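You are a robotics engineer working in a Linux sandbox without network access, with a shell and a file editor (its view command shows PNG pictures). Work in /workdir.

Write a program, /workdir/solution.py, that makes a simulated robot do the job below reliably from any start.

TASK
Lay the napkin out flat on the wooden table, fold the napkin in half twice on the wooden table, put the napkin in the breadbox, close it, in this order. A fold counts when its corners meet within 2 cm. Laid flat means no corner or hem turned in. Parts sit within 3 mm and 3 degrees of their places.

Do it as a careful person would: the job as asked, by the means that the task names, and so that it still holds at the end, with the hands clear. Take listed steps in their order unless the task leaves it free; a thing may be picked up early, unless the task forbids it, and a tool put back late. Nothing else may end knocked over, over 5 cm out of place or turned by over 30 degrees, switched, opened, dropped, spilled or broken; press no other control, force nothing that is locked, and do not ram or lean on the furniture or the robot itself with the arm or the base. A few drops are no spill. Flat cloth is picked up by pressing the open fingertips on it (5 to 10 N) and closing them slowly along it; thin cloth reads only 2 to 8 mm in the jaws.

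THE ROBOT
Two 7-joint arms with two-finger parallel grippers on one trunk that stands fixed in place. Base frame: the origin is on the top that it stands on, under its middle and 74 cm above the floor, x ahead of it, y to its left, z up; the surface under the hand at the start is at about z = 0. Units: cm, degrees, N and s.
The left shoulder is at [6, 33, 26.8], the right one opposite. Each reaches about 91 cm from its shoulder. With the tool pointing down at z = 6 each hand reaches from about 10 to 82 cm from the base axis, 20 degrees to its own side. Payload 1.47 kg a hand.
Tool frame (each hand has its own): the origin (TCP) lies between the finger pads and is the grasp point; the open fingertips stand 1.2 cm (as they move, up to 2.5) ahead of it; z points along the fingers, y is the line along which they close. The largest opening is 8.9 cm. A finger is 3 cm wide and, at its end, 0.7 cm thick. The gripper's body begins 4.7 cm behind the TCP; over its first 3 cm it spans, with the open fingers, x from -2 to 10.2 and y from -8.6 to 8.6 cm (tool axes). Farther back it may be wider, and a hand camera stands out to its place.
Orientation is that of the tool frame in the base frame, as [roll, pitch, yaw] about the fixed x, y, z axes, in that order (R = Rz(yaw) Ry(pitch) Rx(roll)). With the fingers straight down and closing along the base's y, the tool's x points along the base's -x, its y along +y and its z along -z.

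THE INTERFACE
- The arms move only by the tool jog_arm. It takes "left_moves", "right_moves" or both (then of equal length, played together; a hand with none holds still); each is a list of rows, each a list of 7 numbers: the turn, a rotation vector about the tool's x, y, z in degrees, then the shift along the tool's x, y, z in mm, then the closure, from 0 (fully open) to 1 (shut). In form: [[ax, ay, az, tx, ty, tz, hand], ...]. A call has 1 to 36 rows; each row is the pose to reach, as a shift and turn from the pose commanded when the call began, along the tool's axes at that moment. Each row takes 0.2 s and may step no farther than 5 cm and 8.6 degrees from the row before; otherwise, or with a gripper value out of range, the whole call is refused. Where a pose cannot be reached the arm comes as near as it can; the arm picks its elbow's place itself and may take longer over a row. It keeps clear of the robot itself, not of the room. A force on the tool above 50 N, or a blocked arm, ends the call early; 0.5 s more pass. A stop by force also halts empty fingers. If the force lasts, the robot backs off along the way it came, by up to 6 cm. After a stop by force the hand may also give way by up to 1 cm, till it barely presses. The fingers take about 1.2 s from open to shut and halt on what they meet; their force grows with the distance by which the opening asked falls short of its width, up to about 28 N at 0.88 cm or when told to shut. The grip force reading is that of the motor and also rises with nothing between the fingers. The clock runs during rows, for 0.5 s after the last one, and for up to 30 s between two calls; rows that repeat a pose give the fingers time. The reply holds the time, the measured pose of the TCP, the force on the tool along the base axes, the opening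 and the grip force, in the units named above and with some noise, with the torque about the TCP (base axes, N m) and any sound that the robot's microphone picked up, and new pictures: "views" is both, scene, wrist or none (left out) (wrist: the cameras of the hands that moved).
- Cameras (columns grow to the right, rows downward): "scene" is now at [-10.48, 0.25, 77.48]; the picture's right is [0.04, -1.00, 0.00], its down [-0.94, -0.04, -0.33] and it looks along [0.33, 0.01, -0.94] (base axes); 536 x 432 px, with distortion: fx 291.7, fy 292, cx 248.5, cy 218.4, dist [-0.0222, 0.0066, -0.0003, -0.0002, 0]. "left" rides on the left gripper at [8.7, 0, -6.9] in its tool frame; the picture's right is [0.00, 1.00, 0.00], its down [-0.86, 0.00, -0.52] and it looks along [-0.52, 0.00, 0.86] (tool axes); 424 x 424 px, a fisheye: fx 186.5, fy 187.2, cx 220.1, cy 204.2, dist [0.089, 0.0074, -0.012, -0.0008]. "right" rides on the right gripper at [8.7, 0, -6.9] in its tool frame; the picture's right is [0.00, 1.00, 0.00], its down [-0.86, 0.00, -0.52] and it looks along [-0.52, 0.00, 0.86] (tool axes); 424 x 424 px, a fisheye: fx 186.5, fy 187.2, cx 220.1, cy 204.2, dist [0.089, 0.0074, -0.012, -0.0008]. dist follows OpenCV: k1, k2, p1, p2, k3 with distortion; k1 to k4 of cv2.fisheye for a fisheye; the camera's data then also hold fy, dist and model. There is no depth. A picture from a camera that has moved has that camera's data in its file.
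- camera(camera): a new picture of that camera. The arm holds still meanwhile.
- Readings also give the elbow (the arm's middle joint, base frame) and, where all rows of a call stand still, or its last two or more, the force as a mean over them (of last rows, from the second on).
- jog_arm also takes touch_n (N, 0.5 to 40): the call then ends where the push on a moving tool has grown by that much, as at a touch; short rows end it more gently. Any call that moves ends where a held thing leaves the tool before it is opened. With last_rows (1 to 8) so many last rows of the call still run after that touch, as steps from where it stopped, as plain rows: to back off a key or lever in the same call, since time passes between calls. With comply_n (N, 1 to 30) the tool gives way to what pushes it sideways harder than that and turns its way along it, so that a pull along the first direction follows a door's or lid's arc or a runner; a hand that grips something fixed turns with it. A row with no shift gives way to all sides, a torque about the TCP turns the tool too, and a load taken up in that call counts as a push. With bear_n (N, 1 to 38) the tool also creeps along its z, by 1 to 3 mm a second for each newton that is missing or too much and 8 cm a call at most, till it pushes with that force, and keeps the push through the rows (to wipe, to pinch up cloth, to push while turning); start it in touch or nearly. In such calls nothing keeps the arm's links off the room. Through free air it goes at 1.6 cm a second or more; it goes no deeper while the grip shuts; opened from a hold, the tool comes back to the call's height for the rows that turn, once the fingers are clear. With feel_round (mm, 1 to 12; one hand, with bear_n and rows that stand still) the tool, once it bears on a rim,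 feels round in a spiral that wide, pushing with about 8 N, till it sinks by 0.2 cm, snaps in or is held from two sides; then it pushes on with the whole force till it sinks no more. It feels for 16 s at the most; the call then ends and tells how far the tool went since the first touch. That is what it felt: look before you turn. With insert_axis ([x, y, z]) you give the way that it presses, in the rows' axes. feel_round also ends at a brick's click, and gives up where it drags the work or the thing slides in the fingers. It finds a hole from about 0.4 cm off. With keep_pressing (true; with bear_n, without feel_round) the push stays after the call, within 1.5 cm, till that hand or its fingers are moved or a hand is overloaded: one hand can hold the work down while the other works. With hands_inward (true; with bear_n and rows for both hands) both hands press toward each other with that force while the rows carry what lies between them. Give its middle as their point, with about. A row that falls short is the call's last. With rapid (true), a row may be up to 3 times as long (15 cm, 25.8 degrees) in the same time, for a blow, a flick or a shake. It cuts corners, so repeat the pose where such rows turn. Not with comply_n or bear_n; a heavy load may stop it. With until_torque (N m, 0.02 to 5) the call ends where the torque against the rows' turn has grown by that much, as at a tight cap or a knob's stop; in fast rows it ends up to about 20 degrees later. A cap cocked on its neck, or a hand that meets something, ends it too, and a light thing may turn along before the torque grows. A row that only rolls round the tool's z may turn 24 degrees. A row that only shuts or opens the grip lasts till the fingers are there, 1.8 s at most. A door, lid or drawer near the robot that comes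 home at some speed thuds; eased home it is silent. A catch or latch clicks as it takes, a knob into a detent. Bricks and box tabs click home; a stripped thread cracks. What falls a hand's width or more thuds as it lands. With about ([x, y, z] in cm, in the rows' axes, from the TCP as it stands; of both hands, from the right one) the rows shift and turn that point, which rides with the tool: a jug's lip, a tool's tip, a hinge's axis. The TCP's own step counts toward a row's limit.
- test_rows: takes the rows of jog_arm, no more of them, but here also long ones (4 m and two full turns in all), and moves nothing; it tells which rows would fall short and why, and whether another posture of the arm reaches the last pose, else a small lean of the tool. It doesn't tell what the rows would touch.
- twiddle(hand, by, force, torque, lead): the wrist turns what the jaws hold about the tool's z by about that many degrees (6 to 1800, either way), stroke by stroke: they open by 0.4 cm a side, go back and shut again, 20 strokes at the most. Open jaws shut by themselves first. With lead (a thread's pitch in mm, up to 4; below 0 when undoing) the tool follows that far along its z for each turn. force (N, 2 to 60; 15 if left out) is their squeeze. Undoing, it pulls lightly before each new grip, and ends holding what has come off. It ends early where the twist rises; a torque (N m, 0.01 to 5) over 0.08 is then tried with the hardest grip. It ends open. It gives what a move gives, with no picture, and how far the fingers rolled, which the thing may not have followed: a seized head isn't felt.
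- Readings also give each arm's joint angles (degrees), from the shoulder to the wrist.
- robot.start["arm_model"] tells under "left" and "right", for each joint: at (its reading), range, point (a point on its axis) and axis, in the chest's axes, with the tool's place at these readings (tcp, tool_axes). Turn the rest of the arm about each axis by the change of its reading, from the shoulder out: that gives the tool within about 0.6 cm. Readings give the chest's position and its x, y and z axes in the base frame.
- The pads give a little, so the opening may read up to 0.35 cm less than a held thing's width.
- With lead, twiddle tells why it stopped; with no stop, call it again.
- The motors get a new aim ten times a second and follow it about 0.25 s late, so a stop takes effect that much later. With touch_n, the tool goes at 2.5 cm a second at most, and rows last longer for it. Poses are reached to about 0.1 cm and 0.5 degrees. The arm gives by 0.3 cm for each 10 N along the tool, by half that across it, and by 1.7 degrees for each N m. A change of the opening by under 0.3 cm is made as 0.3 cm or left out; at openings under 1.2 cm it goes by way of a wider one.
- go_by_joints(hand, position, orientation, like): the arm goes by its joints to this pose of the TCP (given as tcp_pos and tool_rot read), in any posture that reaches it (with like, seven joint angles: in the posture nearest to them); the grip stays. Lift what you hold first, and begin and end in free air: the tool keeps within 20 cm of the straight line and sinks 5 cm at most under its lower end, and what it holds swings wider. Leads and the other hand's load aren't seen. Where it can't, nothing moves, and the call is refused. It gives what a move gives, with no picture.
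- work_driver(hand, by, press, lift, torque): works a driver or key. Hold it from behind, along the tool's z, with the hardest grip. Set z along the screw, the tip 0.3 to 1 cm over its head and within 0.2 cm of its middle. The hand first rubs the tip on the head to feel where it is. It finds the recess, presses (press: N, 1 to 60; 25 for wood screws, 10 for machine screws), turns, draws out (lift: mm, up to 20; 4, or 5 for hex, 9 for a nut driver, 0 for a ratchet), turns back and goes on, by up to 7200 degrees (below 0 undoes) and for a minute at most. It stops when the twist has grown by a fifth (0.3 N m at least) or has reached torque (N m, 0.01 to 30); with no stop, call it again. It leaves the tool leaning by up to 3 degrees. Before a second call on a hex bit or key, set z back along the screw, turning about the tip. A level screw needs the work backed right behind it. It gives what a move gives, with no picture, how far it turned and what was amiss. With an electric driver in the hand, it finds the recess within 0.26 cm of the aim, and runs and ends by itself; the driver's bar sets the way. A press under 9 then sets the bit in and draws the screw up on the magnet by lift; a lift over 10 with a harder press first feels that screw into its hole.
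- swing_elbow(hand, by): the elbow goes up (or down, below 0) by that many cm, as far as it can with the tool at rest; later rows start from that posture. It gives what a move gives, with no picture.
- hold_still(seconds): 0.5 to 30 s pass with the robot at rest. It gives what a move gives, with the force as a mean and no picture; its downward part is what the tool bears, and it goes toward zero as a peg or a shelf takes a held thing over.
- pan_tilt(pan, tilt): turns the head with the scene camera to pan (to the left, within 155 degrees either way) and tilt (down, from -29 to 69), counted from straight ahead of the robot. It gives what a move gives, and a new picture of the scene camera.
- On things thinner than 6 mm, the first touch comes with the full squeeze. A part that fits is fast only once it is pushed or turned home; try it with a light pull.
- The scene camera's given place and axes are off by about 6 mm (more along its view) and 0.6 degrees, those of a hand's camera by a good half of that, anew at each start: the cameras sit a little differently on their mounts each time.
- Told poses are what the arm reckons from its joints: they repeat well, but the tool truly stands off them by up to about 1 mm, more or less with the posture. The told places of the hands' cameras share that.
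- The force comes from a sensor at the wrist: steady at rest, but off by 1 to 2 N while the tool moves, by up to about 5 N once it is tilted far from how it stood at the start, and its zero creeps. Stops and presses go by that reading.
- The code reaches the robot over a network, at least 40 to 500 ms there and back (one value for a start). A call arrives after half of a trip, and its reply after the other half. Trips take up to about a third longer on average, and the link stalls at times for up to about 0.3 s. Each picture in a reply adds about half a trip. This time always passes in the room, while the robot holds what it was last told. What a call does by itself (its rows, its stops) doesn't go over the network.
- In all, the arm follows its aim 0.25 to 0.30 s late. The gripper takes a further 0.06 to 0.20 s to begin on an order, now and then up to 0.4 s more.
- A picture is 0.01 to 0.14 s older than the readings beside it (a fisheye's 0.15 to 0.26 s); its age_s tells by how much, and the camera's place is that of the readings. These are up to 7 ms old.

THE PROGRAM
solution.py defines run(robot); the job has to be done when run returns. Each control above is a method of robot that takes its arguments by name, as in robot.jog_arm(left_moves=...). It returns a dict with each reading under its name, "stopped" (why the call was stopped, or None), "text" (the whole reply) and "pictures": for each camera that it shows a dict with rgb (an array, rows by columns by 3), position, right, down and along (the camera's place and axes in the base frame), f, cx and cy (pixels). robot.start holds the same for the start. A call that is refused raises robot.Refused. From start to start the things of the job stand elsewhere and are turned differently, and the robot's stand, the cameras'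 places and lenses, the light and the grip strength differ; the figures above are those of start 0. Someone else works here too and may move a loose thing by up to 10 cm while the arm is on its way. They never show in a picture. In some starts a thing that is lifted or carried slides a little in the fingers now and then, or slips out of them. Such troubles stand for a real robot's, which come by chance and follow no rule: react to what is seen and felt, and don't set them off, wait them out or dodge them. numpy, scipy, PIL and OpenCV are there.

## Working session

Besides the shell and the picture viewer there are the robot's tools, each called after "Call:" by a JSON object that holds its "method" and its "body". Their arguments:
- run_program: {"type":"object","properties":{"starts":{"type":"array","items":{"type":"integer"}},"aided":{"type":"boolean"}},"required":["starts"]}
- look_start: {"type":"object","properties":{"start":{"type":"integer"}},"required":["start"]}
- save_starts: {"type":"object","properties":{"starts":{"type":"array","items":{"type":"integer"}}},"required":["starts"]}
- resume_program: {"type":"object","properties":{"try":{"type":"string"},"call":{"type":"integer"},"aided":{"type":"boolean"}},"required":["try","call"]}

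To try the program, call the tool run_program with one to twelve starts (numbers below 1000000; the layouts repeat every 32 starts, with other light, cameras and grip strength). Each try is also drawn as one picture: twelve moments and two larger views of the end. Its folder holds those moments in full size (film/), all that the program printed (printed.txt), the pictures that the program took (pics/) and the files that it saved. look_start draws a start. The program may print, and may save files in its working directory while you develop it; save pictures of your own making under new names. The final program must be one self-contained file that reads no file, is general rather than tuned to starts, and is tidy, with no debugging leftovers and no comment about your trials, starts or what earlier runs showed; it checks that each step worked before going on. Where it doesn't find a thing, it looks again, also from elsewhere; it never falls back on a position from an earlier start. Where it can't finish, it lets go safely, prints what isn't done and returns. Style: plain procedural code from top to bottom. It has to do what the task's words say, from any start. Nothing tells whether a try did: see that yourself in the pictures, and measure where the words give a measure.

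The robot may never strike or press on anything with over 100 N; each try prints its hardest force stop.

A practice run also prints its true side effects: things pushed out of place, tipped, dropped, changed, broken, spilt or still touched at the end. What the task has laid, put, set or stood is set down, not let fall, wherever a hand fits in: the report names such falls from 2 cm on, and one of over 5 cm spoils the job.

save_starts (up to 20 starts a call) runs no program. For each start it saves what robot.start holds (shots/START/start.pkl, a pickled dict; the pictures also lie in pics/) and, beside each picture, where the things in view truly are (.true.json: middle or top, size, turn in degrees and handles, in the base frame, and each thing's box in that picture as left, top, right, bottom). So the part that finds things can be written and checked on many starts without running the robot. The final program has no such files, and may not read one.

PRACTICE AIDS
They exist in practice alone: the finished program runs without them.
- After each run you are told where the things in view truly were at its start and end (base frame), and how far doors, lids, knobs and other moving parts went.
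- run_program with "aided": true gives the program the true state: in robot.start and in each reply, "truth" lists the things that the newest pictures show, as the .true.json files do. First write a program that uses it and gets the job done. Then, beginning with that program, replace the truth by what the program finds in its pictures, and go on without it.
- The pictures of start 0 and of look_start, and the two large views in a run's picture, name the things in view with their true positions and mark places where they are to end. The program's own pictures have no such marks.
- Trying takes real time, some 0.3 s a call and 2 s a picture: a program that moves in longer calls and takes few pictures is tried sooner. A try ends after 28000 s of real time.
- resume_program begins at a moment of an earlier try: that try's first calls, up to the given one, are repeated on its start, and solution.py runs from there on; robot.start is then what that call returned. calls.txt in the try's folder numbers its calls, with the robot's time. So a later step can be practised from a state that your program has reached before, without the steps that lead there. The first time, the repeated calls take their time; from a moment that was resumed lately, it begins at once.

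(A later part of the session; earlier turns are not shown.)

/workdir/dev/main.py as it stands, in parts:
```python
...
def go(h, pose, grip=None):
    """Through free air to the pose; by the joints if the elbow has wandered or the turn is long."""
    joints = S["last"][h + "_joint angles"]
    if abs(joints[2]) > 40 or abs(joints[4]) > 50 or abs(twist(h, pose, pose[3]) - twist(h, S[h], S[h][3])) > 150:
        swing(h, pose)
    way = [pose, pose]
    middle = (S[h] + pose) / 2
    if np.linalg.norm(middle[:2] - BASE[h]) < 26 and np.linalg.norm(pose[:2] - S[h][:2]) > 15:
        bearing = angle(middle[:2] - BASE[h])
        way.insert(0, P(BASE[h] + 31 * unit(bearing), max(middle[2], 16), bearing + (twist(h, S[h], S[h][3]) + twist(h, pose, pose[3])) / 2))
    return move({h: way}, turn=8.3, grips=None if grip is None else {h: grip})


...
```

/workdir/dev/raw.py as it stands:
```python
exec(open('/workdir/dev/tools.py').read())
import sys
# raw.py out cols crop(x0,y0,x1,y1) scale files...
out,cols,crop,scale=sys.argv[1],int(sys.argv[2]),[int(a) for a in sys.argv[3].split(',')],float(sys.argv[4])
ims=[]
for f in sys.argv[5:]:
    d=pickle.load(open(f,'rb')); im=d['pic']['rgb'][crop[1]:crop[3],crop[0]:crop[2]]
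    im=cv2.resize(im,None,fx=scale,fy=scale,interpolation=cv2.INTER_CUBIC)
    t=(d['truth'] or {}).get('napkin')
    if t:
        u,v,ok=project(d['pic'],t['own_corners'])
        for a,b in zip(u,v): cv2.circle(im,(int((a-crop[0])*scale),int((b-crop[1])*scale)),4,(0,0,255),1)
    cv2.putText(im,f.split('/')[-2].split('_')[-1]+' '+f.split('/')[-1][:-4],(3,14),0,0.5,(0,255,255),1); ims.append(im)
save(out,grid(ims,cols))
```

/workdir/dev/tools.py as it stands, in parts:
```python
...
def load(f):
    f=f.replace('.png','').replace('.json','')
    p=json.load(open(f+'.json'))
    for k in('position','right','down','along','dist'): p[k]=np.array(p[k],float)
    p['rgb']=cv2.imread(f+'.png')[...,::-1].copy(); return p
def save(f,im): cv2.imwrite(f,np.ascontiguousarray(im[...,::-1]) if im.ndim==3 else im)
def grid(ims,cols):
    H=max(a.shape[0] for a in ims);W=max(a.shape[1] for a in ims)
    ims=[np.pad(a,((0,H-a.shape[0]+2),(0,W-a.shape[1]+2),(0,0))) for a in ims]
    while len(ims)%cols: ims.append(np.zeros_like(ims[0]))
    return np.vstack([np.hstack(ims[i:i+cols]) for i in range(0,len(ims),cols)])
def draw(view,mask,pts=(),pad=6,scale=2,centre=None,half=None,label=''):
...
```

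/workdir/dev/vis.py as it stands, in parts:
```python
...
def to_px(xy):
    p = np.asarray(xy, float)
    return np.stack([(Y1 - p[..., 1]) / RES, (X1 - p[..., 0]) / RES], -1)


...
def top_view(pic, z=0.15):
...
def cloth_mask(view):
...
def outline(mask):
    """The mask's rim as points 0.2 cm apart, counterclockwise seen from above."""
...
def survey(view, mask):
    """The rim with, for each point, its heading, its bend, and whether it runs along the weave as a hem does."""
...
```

```bash
cd /workdir/runs; cut -c1-230 014_start9/log.txt | sed 's/np.float64//g; s/joint angles/j/' | grep -v "hem?" | grep -v "^     left\|^     right"; sed -n 8,18p 014_start8/calls.txt | cut -c1-300; cd ../dev; python raw.py /tmp/b.png 4 0,0,424,424 1 ../runs/014_start2/k*_zone.pkl; cat > stg.py <<'EOF'
exec(open('/workdir/dev/tools.py').read())
import sys,re
# stg.py out pattern half scale cols runs...
out,pat,half,scale,cols=sys.argv[1],sys.argv[2],float(sys.argv[3]),float(sys.argv[4]),int(sys.argv[5])
ims=[]
for r in sys.argv[6:]:
    fs={}
    for f in sorted(glob.glob(f'{r}/k*.pkl')):
        tag=f.split('_')[-1][:-4]
        if re.fullmatch(pat,tag): fs[tag if tag[0]=='u' else f]=f
    for f in fs.values():
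        d=pickle.load(open(f,'rb'))
        v=top_view(d['pic'],0.4); m=cloth_mask(v)
        t=(d['truth'] or {}).get('napkin')
        pts=[(k[:2],str(i),(0,0,255)) for i,k in enumerate(t['own_corners'])] if t else []
        o=outline(m)
        if len(o)<60: ims.append(np.zeros((9,9,3),np.uint8)); continue
        c=(o.max(0)+o.min(0))/2
        im=draw(v,m*0,pts,centre=c,half=half,scale=scale,label=r.split('start')[-1]+' '+f.split('/')[-1][1:-4])
        sv=survey(v,m); a=to_px(c+half).astype(int).clip(0)
        for p,hm in list(zip(o,sv['hem']))[::2]:
            cv2.circle(im,tuple(((to_px(p)-a+0.5)*scale-0.5).round().astype(int).tolist()),0,(0,255,0) if hm else (0,0,0),-1)
        ims.append(im)
    if len(sys.argv)>7 and pat.startswith('u'):
        while len(ims)%cols: ims.append(np.zeros((9,9,3),np.uint8))
save(out,grid(ims,cols))
EOF
python stg.py /tmp/a.png 'u..|last' 25 1.05 7 ../runs/014_start{0,8,9}
```

```text
mount left [-0.03  0.55 -0.38] 0.47
mount right [ 0.08  0.32 -0.65] 0.57
  blob lid 0.55 [44.4 53. ] -1.0 0.72
  blob box 0.6 [ 43.2 -18.6] 0.0 0.36
  blob lid 0.31 [44.5 53.3] -1.0 0.36
  table [ 43.15806676 -18.55617623   0.        ] [44.39535618 52.96495429 -1.        ] 59.530936097454 {'napkin': [13.8, 55.3, 1.7], 'wooden table': [20.3, 11.0, 0.0], 'breadbox inside': [43.3, -19.0, 0.6], 'breadbox lid': [44.3, 
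   stopped: stopped in row 15 (left hand): the arm was blocked (forearm on something outside); the commanded pose is now the measured one
[u14] call=13 t=26.6 real=-0
     napkin ([[9.7, 58.4, 0.1], [17.1, 64.4, 0.9], [26.8, 53.3, 0.1], [7.8, 44.9, 0.1]], 0.3, 5.6)
   rect {45: [21.5, 70.3], 135: [1.1, 62.1], -135: [10.5, 40.9], -45: [29.1, 48.5]} yaw 21 sides [21.9 23.2 20.  23.1] short [7.  1.2 1.8 3.2] area 386
   fan? [18.4 64. ] [ 8.3 43.9] 22.5 [7.6 2.6]
-> drape [25.4 53.6] 11
[pinch] call=16 t=33.8 real=19
[u15] call=22 t=53.6 real=101
     napkin ([[29.6, -2.6, 0.1], [36.2, 19.3, 0.1], [53.2, 35.1, 0.2], [39.8, 12.6, 0.1]], 0.37, 3.7)
   rect {45: [62.1, 26.9], 135: [50.4, 33.7], -135: [22.7, 3.8], -45: [33.4, -3.7]} yaw -42 sides [13.6 40.7 13.1 42. ] short [ 7.3 -1.4  6.6  0.5] area 416
   fan? [52.  35.2] [29.8 -2.5] 43.8 [3.5 3.5]
      at 0.0
-> drape [31.7 -1.1] -142
[pinch] call=25 t=61.5 real=120
[u16] call=31 t=76.1 real=184
     napkin ([[52.0, 32.4, 2.1], [31.3, 7.3, 1.7], [26.4, -2.3, 0.1], [35.9, 7.7, 0.2]], 0.34, 2.5)
   rect {45: [52.0, 30.6], 135: [22.1, 5.1], -135: [30.6, -7.3], -45: [63.4, 21.8]} yaw 42 sides [39.3 15.  43.9 14.4] short [-2.6  2.9  5.8  8.8] area 386
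   fan? [52.7 33.2] [25.1 -1.1] 44.0 [19.   1.5]
      at 16.8
-> spread ({'right': array([42.9417961 ,  7.26014842]), 'left': array([51.49158968, 30.92198318])}, {'right': (304.11443887061694), 'left': (61.182597366048526)}, 1)
[pinch] call=35 t=89.6 real=217
[taut] call=37 t=98.5 real=272
     napkin ([[54.6, -3.4, 37.4], [46.6, -2.4, 4.1], [14.3, -1.5, 13.2], [21.7, -3.0, 30.3]], 0.11, 37.4)
[down] call=38 t=104.0 real=301
[u17] call=46 t=121.4 real=345
     napkin ([[52.9, 34.1, 0.1], [46.1, 0.4, 0.1], [16.9, 14.6, 0.1], [21.7, 25.3, 0.1]], 0.79, 3.0)
   rect {45: [52.9, 33.8], 135: [21.1, 40.8], -135: [16.1, 8.5], -45: [46.0, 0.7]} yaw -12 sides [32.6 32.7 30.9 33.9] short [0.1 7.2 2.2 0.3] area 948
   fan? [52.8 33.8] [18.1  9.3] 42.5 [27.8  1.7]
      at 16.8
-> spread ({'right': array([44.49793705,  3.23996042]), 'left': array([50.628664  , 32.37943008])}, {'right': (302.0860051188695), 'left': (33.62730119806098)}, 1)
[pinch] call=50 t=134.0 real=368
[taut] call=52 t=141.1 real=397
     napkin ([[54.3, -3.4, 36.1], [22.8, -3.3, 36.1], [23.3, -2.7, 3.8], [56.4, -4.5, 5.3]], 0.08, 37.2)
[down] call=53 t=145.7 real=418
[u18] call=61 t=162.2 real=462
     napkin ([[55.1, 30.5, 0.2], [22.8, 29.9, 0.2], [22.7, -0.1, 0.1], [56.8, 1.6, 0.1]], 0.91, 0.9)
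   rect {45: [55.7, 32.3], 135: [21.7, 31.4], -135: [22.4, 0.0], -45: [56.3, 1.3]} yaw 2 sides [34.  31.3 33.9 31. ] short [0.  0.1 0.7 0.4] area 1054
   fan? [55.5 32.4] [22.6  0.8] 45.6 [32.8 29.5]
      at 16.8
-> spread ({'right': array([23.912169 , 29.7056151]), 'left': array([53.82040428, 30.44877397])}, {'right': (137.58260470523612), 'left': (49.782197524034416)}, -1)
   SHORT right 4.629765172837937 [22.2 31.3 12.  47.6 -4.8 -5.3] [22.8 26.7 12.6 39.2 -4.3 -4.8] ['right hand out of reach, approached as far as the arm can: row 13 (row 13: the arm would meet the other arm; short by 1.0 cm and 2.
[pinch] call=65 t=174.5 real=492
[taut] call=67 t=181.4 real=526
     napkin ([[55.2, -4.2, 36.3], [22.8, -3.5, 36.1], [22.1, -7.0, 4.5], [54.4, 2.6, 5.0]], 0.12, 37.3)
[down] call=68 t=186.9 real=550
[u19] call=77 t=205.0 real=599
     napkin ([[54.7, 32.0, 0.4], [21.6, 30.5, 0.2], [22.3, 0.3, 0.1], [56.5, 3.4, 0.1]], 0.9, 0.9)
   rect {45: [54.0, 33.8], 135: [20.7, 31.6], -135: [22.2, 0.5], -45: [56.1, 3.0]} yaw 4 sides [33.4 31.2 34.  30.8] short [-0.3  0.   0.8  0.5] area 1041
   fan? [54.  33.9] [22.2  1.5] 45.4 [32.8 29.1]
      at 16.8
-> spread ({'right': array([22.94739707, 30.16782836]), 'left': array([52.56532845, 31.76788672])}, {'right': (140.1271693577397), 'left': (55.783139306363836)}, -1)
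   SHORT right 2.816080142974562 [21.2 31.6 12.  50.1 -4.7 -5.6] [21.8 28.9 12.5 44.7 -4.3 -5.3] ['right hand out of reach, approached as far as the arm can: row 14 (row 14: the arm would meet the other arm; short by 2.9 cm and 5.
[pinch] call=81 t=217.1 real=626
[taut] call=83 t=223.6 real=656
     napkin ([[54.8, -4.4, 37.3], [22.5, -3.9, 36.1], [20.2, -4.5, 4.5], [53.8, -5.2, 4.2]], 0.12, 37.4)
[down] call=84 t=228.2 real=679
[u20] call=92 t=244.8 real=721
     napkin ([[54.1, 31.1, 0.4], [22.0, 30.6, 0.2], [21.3, 0.4, 0.1], [55.7, 2.6, 0.1]], 0.88, 1.3)
   rect {45: [53.5, 32.7], 135: [20.6, 31.5], -135: [21.6, 0.4], -45: [55.5, 2.5]} yaw 4 sides [32.9 31.1 34.  30.3] short [-0.9 -0.   0.6  0.5] area 1027
   fan? [53.  34.2] [21.5  1.3] 45.6 [32.8 29.6]
      at 16.8
-> spread ({'right': array([23.33351236,  3.09699203]), 'left': array([53.36609852,  5.13551109])}, {'right': (223.97418467128114), 'left': (-38.53113158068709)}, 1)
[pinch] call=96 t=255.5 real=744
[taut] call=98 t=261.7 real=773
     napkin ([[55.6, -2.1, 3.2], [22.7, -0.7, 5.1], [22.6, -3.1, 36.1], [54.2, -3.1, 35.8]], 0.08, 37.4)
[down] call=99 t=266.4 real=798
[last] call=107 t=283.7 real=847
     napkin ([[53.6, 2.6, 0.1], [20.2, 2.8, 1.0], [19.4, 33.8, 0.7], [53.4, 33.8, 1.0]], 0.93, 1.4)
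8 14.7 s jog_arm
9 18.2 s jog_arm
10 18.4 s camera
11 20.9 s jog_arm
12 25.4 s jog_arm
13 25.6 s camera
14 27.8 s jog_arm
15 28.0 s camera
16 31.1 s jog_arm
17 32.5 s jog_arm
18 35.5 s jog_arm
```

View /tmp/a.png

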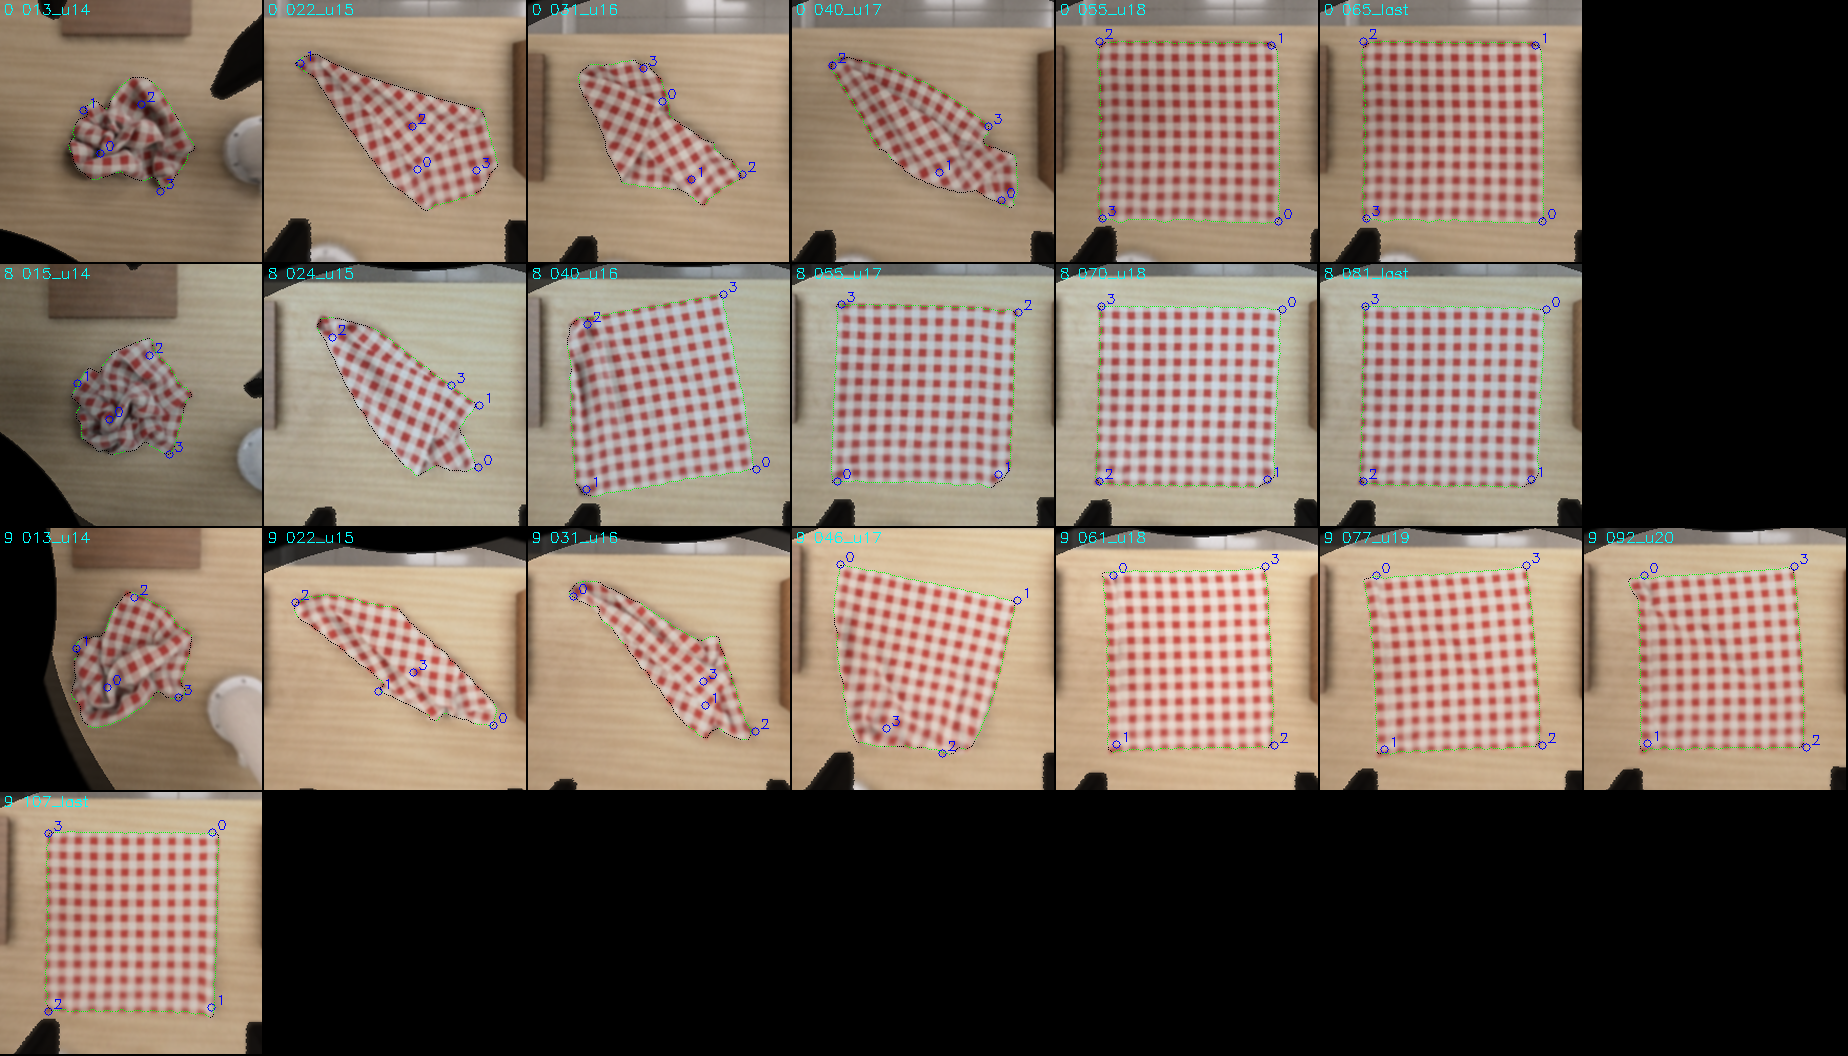

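View /tmp/b.png

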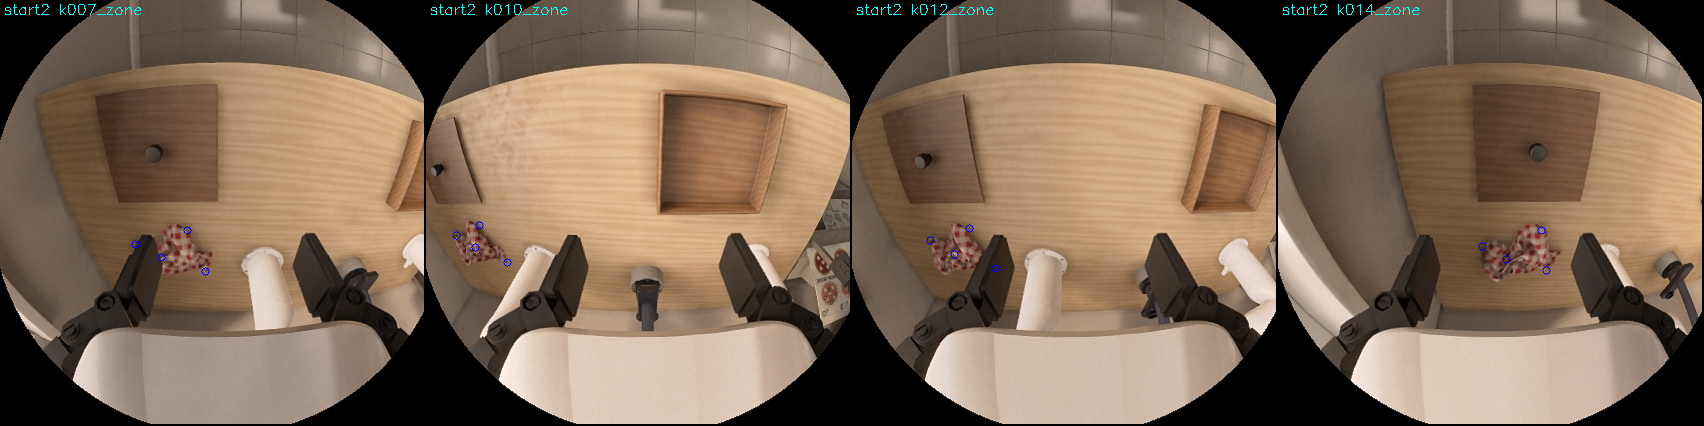

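```bash
cd /workdir/runs; ls 014_start8/film; cd ../dev; python - <<'EOF'
exec(open('/workdir/dev/tools.py').read())
for f in ('014_start8/k013_u14.pkl','014_start8/k015_u14.pkl','014_start9/k013_u14.pkl','014_start0/k013_u14.pkl'):
    print(pickle.load(open('../runs/'+f,'rb'))['hands'])
fs=sorted(glob.glob('../runs/014_start8/film/*.png'))
ims=[cv2.imread(f)[...,::-1] for f in fs[1:3]]+[pickle.load(open('../runs/014_start8/k013_u14.pkl','rb'))['pic']['rgb']]
save('/tmp/a.png',grid(ims,3))
EOF
```

```text
00_0s.png
01_12s.png
02_31s.png
03_47s.png
04_60s.png
05_84s.png
06_98s.png
07_119s.png
08_134s.png
09_152s.png
10_183s.png
11_197s.png
{'left': array([27.48      , 45.46      , 23.94      , 93.39965093,  0.18778711,  0.21150841]), 'right': array([ 30.09      , -10.85      ,  19.94      , -45.        ,  -0.21213199,   0.21213199])}
{'left': array([ 19.65      ,  59.74      ,  21.98      , 132.9       ,  -0.06807205,   0.07325425]), 'right': array([ 30.09      , -10.84      ,  19.93      , -45.        ,  -0.21213199,   0.21213199])}
{'left': array([27.98      , 44.48      , 23.85      , 91.2007854 , -0.3062182 ,  0.29364867]), 'right': array([ 30.        , -20.54      ,  20.05      , -45.10008727,  -0.00024693,  -0.14142105])}
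{'left': array([  8.59      ,  62.96      ,  22.21      , 155.2002618 ,  -0.21661257,  -0.23038852]), 'right': array([ 30.05      , -15.67      ,  20.07      , -44.79991273,  -0.1414204 ,  -0.00049376])}
```

View /tmp/a.png

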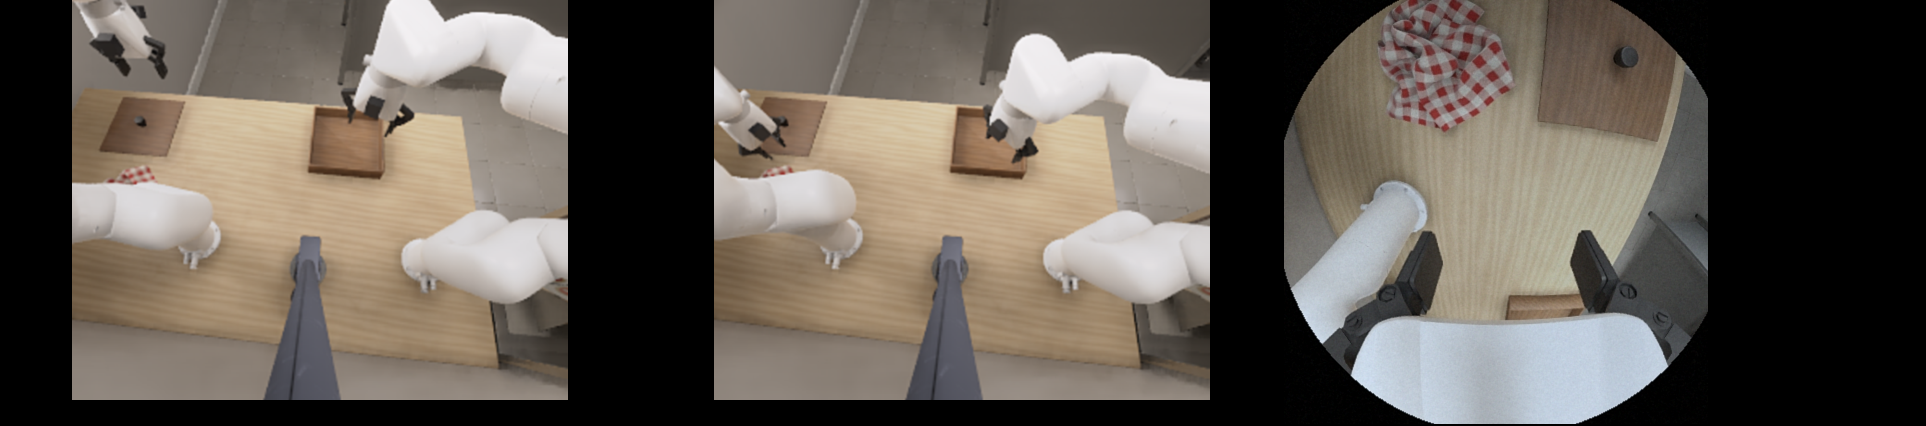

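```bash
cd /workdir/dev; ls -la; cat build.sh; cat base.py
```

```text
total 136
drwxr-xr-x 2 agent agent  4096 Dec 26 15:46 .
drwxr-xr-x 7 agent agent  4096 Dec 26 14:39 ..
-rw-r--r-- 1 agent agent  6546 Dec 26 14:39 base.py
-rw-r--r-- 1 agent agent   145 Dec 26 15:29 build.sh
-rw-r--r-- 1 agent agent  1124 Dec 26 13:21 e1.py
-rw-r--r-- 1 agent agent  2536 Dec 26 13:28 e2.py
-rw-r--r-- 1 agent agent  4614 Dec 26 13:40 e3.py
-rw-r--r-- 1 agent agent  1546 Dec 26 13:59 e4.py
-rw-r--r-- 1 agent agent  2904 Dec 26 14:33 e5.py
-rw-r--r-- 1 agent agent  2446 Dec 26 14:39 e6.py
-rw-r--r-- 1 agent agent  4870 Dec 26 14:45 e7.py
-rw-r--r-- 1 agent agent  6298 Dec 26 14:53 e8.py
-rw-r--r-- 1 agent agent  1991 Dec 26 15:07 e9.py
-rw-r--r-- 1 agent agent   953 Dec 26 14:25 hems.py
-rw-r--r-- 1 agent agent 24563 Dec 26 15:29 main.py
-rw-r--r-- 1 agent agent  3492 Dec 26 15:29 mock.py
-rw-r--r-- 1 agent agent   712 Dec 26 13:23 mont.py
-rw-r--r-- 1 agent agent   755 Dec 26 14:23 raw.py
-rw-r--r-- 1 agent agent   869 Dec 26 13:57 stages.py
-rw-r--r-- 1 agent agent  1273 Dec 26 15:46 stg.py
-rw-r--r-- 1 agent agent  1642 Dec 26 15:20 tools.py
-rw-r--r-- 1 agent agent  7551 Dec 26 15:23 vbox.py
-rw-r--r-- 1 agent agent  7461 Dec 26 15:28 vis.py
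cd /workdir/dev; cat base.py vis.py vbox.py main.py "$@" > ../solution.py; python -c "import ast;ast.parse(open('/workdir/solution.py').read())"
import time
import numpy as np
import cv2
from scipy.spatial.transform import Rotation as Rot

S = {}
np.set_printoptions(suppress=True, linewidth=200)


def log(*a):
    with open("log.txt", "a") as f:
        print(*a, file=f)

HANDS = ("left", "right")
BASE = {"left": np.array([6.0, 33.0]), "right": np.array([6.0, -33.0])}


def unit(deg):
    return np.array([np.cos(np.radians(deg)), np.sin(np.radians(deg))])


def angle(v):
    return float(np.degrees(np.arctan2(v[1], v[0])))


def wrap(a, period=360.0):
    return (a + period / 2) % period - period / 2


def rotation(pose):
    """pose = [x, y, z, cam, tx, ty]: cam is the bearing of the hand's camera from the fingers, (tx, ty) the lean of the hand's top in degrees."""
    lean = Rot.from_rotvec([-pose[5], pose[4], 0.0], degrees=True)
    return (lean * Rot.from_euler("z", pose[3], degrees=True)).as_matrix() @ np.diag([1.0, -1.0, -1.0])


def P(xy, z, cam, lean=(0.0, 0.0)):
    return np.array([xy[0], xy[1], z, cam, lean[0], lean[1]], float)


def twist(h, xy, cam):
    return wrap(cam - angle(np.asarray(xy[:2]) - BASE[h]))


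def note(r):
    S["n"] = S.get("n", -1) + 1
    if "time_s" in r:
        S["last"] = r
    for h in HANDS:
        if h + "_tcp_pos" in r:
            p = np.array(r[h + "_tcp_pos"], float)
            R = Rot.from_euler("xyz", r[h + "_tool_rot"], degrees=True).as_matrix()
            up = -R[:, 2]
            lean = up[:2] / (np.linalg.norm(up[:2]) + 1e-9) * np.degrees(np.arccos(np.clip(up[2], -1, 1)))
            cam = angle(Rot.from_rotvec([lean[1], -lean[0], 0.0], degrees=True).apply(R[:, 0]))
            tw = twist(h, p, cam)
            roll = r[h + "_joint angles"][6] * (1 if h == "left" else -1)
            S[h] = P(p, p[2], angle(p[:2] - BASE[h]) + roll + wrap(tw - roll), lean)
    if "truth" in r:
        tr = r["truth"]
        for t in (tr["things"] if isinstance(tr, dict) else tr):
            S.setdefault("truth", {})[t["name"]] = t
    return r


def begin(robot):
    S["robot"] = robot
    note(robot.start)
    S["grip"] = {h: float(np.clip(1 - robot.start[h + "_grip_width"] / 8.9, 0, 1)) if robot.start[h + "_grip_force"] < 10 else 1.0 for h in HANDS}


def rows_for(h, poses, grips):
    p0, R0 = S[h][:3], rotation(S[h])
    return [[*map(float, Rot.from_matrix(R0.T @ rotation(q)).as_rotvec(degrees=True)), *map(float, R0.T @ (q[:3] - p0) * 10), float(g)] for q, g in zip(poses, grips)]


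def play(paths, grips=None, views="none", **kw):
    n = len(next(iter(paths.values())))
    grips = grips or {}
    for i in range(0, n, 36):
        args = {}
        for h, poses in paths.items():
            g = np.broadcast_to(grips.get(h, S["grip"][h]), n)[i:i + 36]
            args[h + "_moves"] = rows_for(h, poses[i:i + 36], g)
            S["grip"][h] = float(g[-1])
        r = note(S["robot"].jog_arm(**args, views=views if i + 36 >= n else "none", **kw))
        if r["stopped"]:
            if "touch_n" not in kw:
                log("   stopped:", r["stopped"])
            break
    for h in paths:
        e = np.linalg.norm(S[h][:3] - paths[h][-1][:3])
        if e > 0.6 and not r["stopped"] and "bear_n" not in kw:
            log("   SHORT", h, e, paths[h][-1].round(1), S[h].round(1), [l for l in r["text"].split("\n") if not l.startswith(("left_", "right_", "chest", "head", "time"))])
    return r


def route(goals, step=4.0, turn=7.5):
    goals = {h: (g if isinstance(g, list) else [g]) for h, g in goals.items()}
    cur = {h: S[h] for h in goals}
    paths = {h: [] for h in goals}
    for k in range(max(len(g) for g in goals.values())):
        nxt = {h: g[min(k, len(g) - 1)].copy() for h, g in goals.items()}
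        n = 1
        for h, q in nxt.items():
            q[3] = angle(q[:2] - BASE[h]) + twist(h, q, q[3])
            d = q - cur[h]
            n = max(n, int(np.ceil(max(np.linalg.norm(d[:3]) / step, np.linalg.norm(d[3:]) / turn))))
        for h in goals:
            paths[h] += [cur[h] + (nxt[h] - cur[h]) * t for t in np.arange(1, n + 1) / n]
        cur = nxt
    return paths


def move(goals, step=4.0, turn=7.5, **kw):
    return play(route(goals, step, turn), **kw)


def shifted(h, dx=0.0, dy=0.0, dz=0.0):
    return S[h] + [dx, dy, dz, 0, 0, 0]


def closure(width):
    return 1 - width / 8.9


def show(tag, *hands):
    r = S["last"]
    log(f"[{tag}] call={S['n']} t={r.get('time_s')} real={time.time() - S.setdefault('t0', time.time()):.0f}")
    for h in hands:
        log("    ", h, S[h].round(1), *(f"{k}={r.get(h + '_' + k)}" for k in ("force", "grip_width", "joint angles")))


def nap():
    t = S.get("truth", {}).get("napkin")
    log("     napkin", t and (t["own_corners"], t["lies_open"], t["top_z"]))
    return t


def snap(cam, tag="pic"):
    pic = note(S["robot"].camera(camera=cam))["pictures"][cam]
    keep(pic, tag)
    return pic


def keep(pic, tag):
    import pickle
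    pickle.dump({"pic": pic, "truth": S.get("truth"), "hands": {h: S[h] for h in HANDS}}, open(f"k{S['n']:03d}_{tag}.pkl", "wb"))


def air(h, xy, z, cam):
    """A pose that leans toward the arm's base as far as its reach needs."""
    out = np.asarray(xy[:2], float) - BASE[h]
    r = np.linalg.norm(out)
    for t in range(0, 85):
        c, s = unit(t)
        if np.hypot(r - 24.7 * s - 7.6 * c, z + 24.7 * c - 7.6 * s - 26.8) < 61:
            break
    return P(xy, z, cam, -out / r * t)


def either(h, xy, cam):
    return cam if abs(twist(h, xy, cam)) < 155 else cam + 180


def posture(h, pose):
    """Joint angles near the pose with the elbow straight up."""
    out = pose[:2] - BASE[h]
    r = np.linalg.norm(out)
    t = -pose[4:] @ out / r
    c, s = unit(t)
    wr, wz = r - 24.7 * s - 7.6 * c, pose[2] + 24.7 * c - 7.6 * s - 26.8
    d = np.clip(np.hypot(wr, wz), 14, 64.5)
    j4 = 202.9 - np.degrees(np.arccos((29.8**2 + 35.1**2 - d * d) / (2 * 29.8 * 35.1)))
    j2 = np.degrees(np.arctan2(wr, wz) - np.arccos((29.8**2 + d * d - 35.1**2) / (2 * 29.8 * d))) - 10.2
    side = -1 if h == "left" else 1
    return [float(a) for a in (side * angle(out), j2, 0, j4, 0, 180 - j4 - j2 + t, -side * twist(h, pose, pose[3]))]


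def swing(h, pose):
    try:
        r = note(S["robot"].go_by_joints(hand=h, position=[float(a) for a in pose[:3]], orientation=[float(a) for a in Rot.from_matrix(rotation(pose)).as_euler("xyz", degrees=True)], like=posture(h, pose)))
        if r["stopped"]:
            log("   swing stopped", r["stopped"])
    except S["robot"].Refused as e:
        log("   swing refused", h, pose.round(1), e)
        move({h: pose})
```

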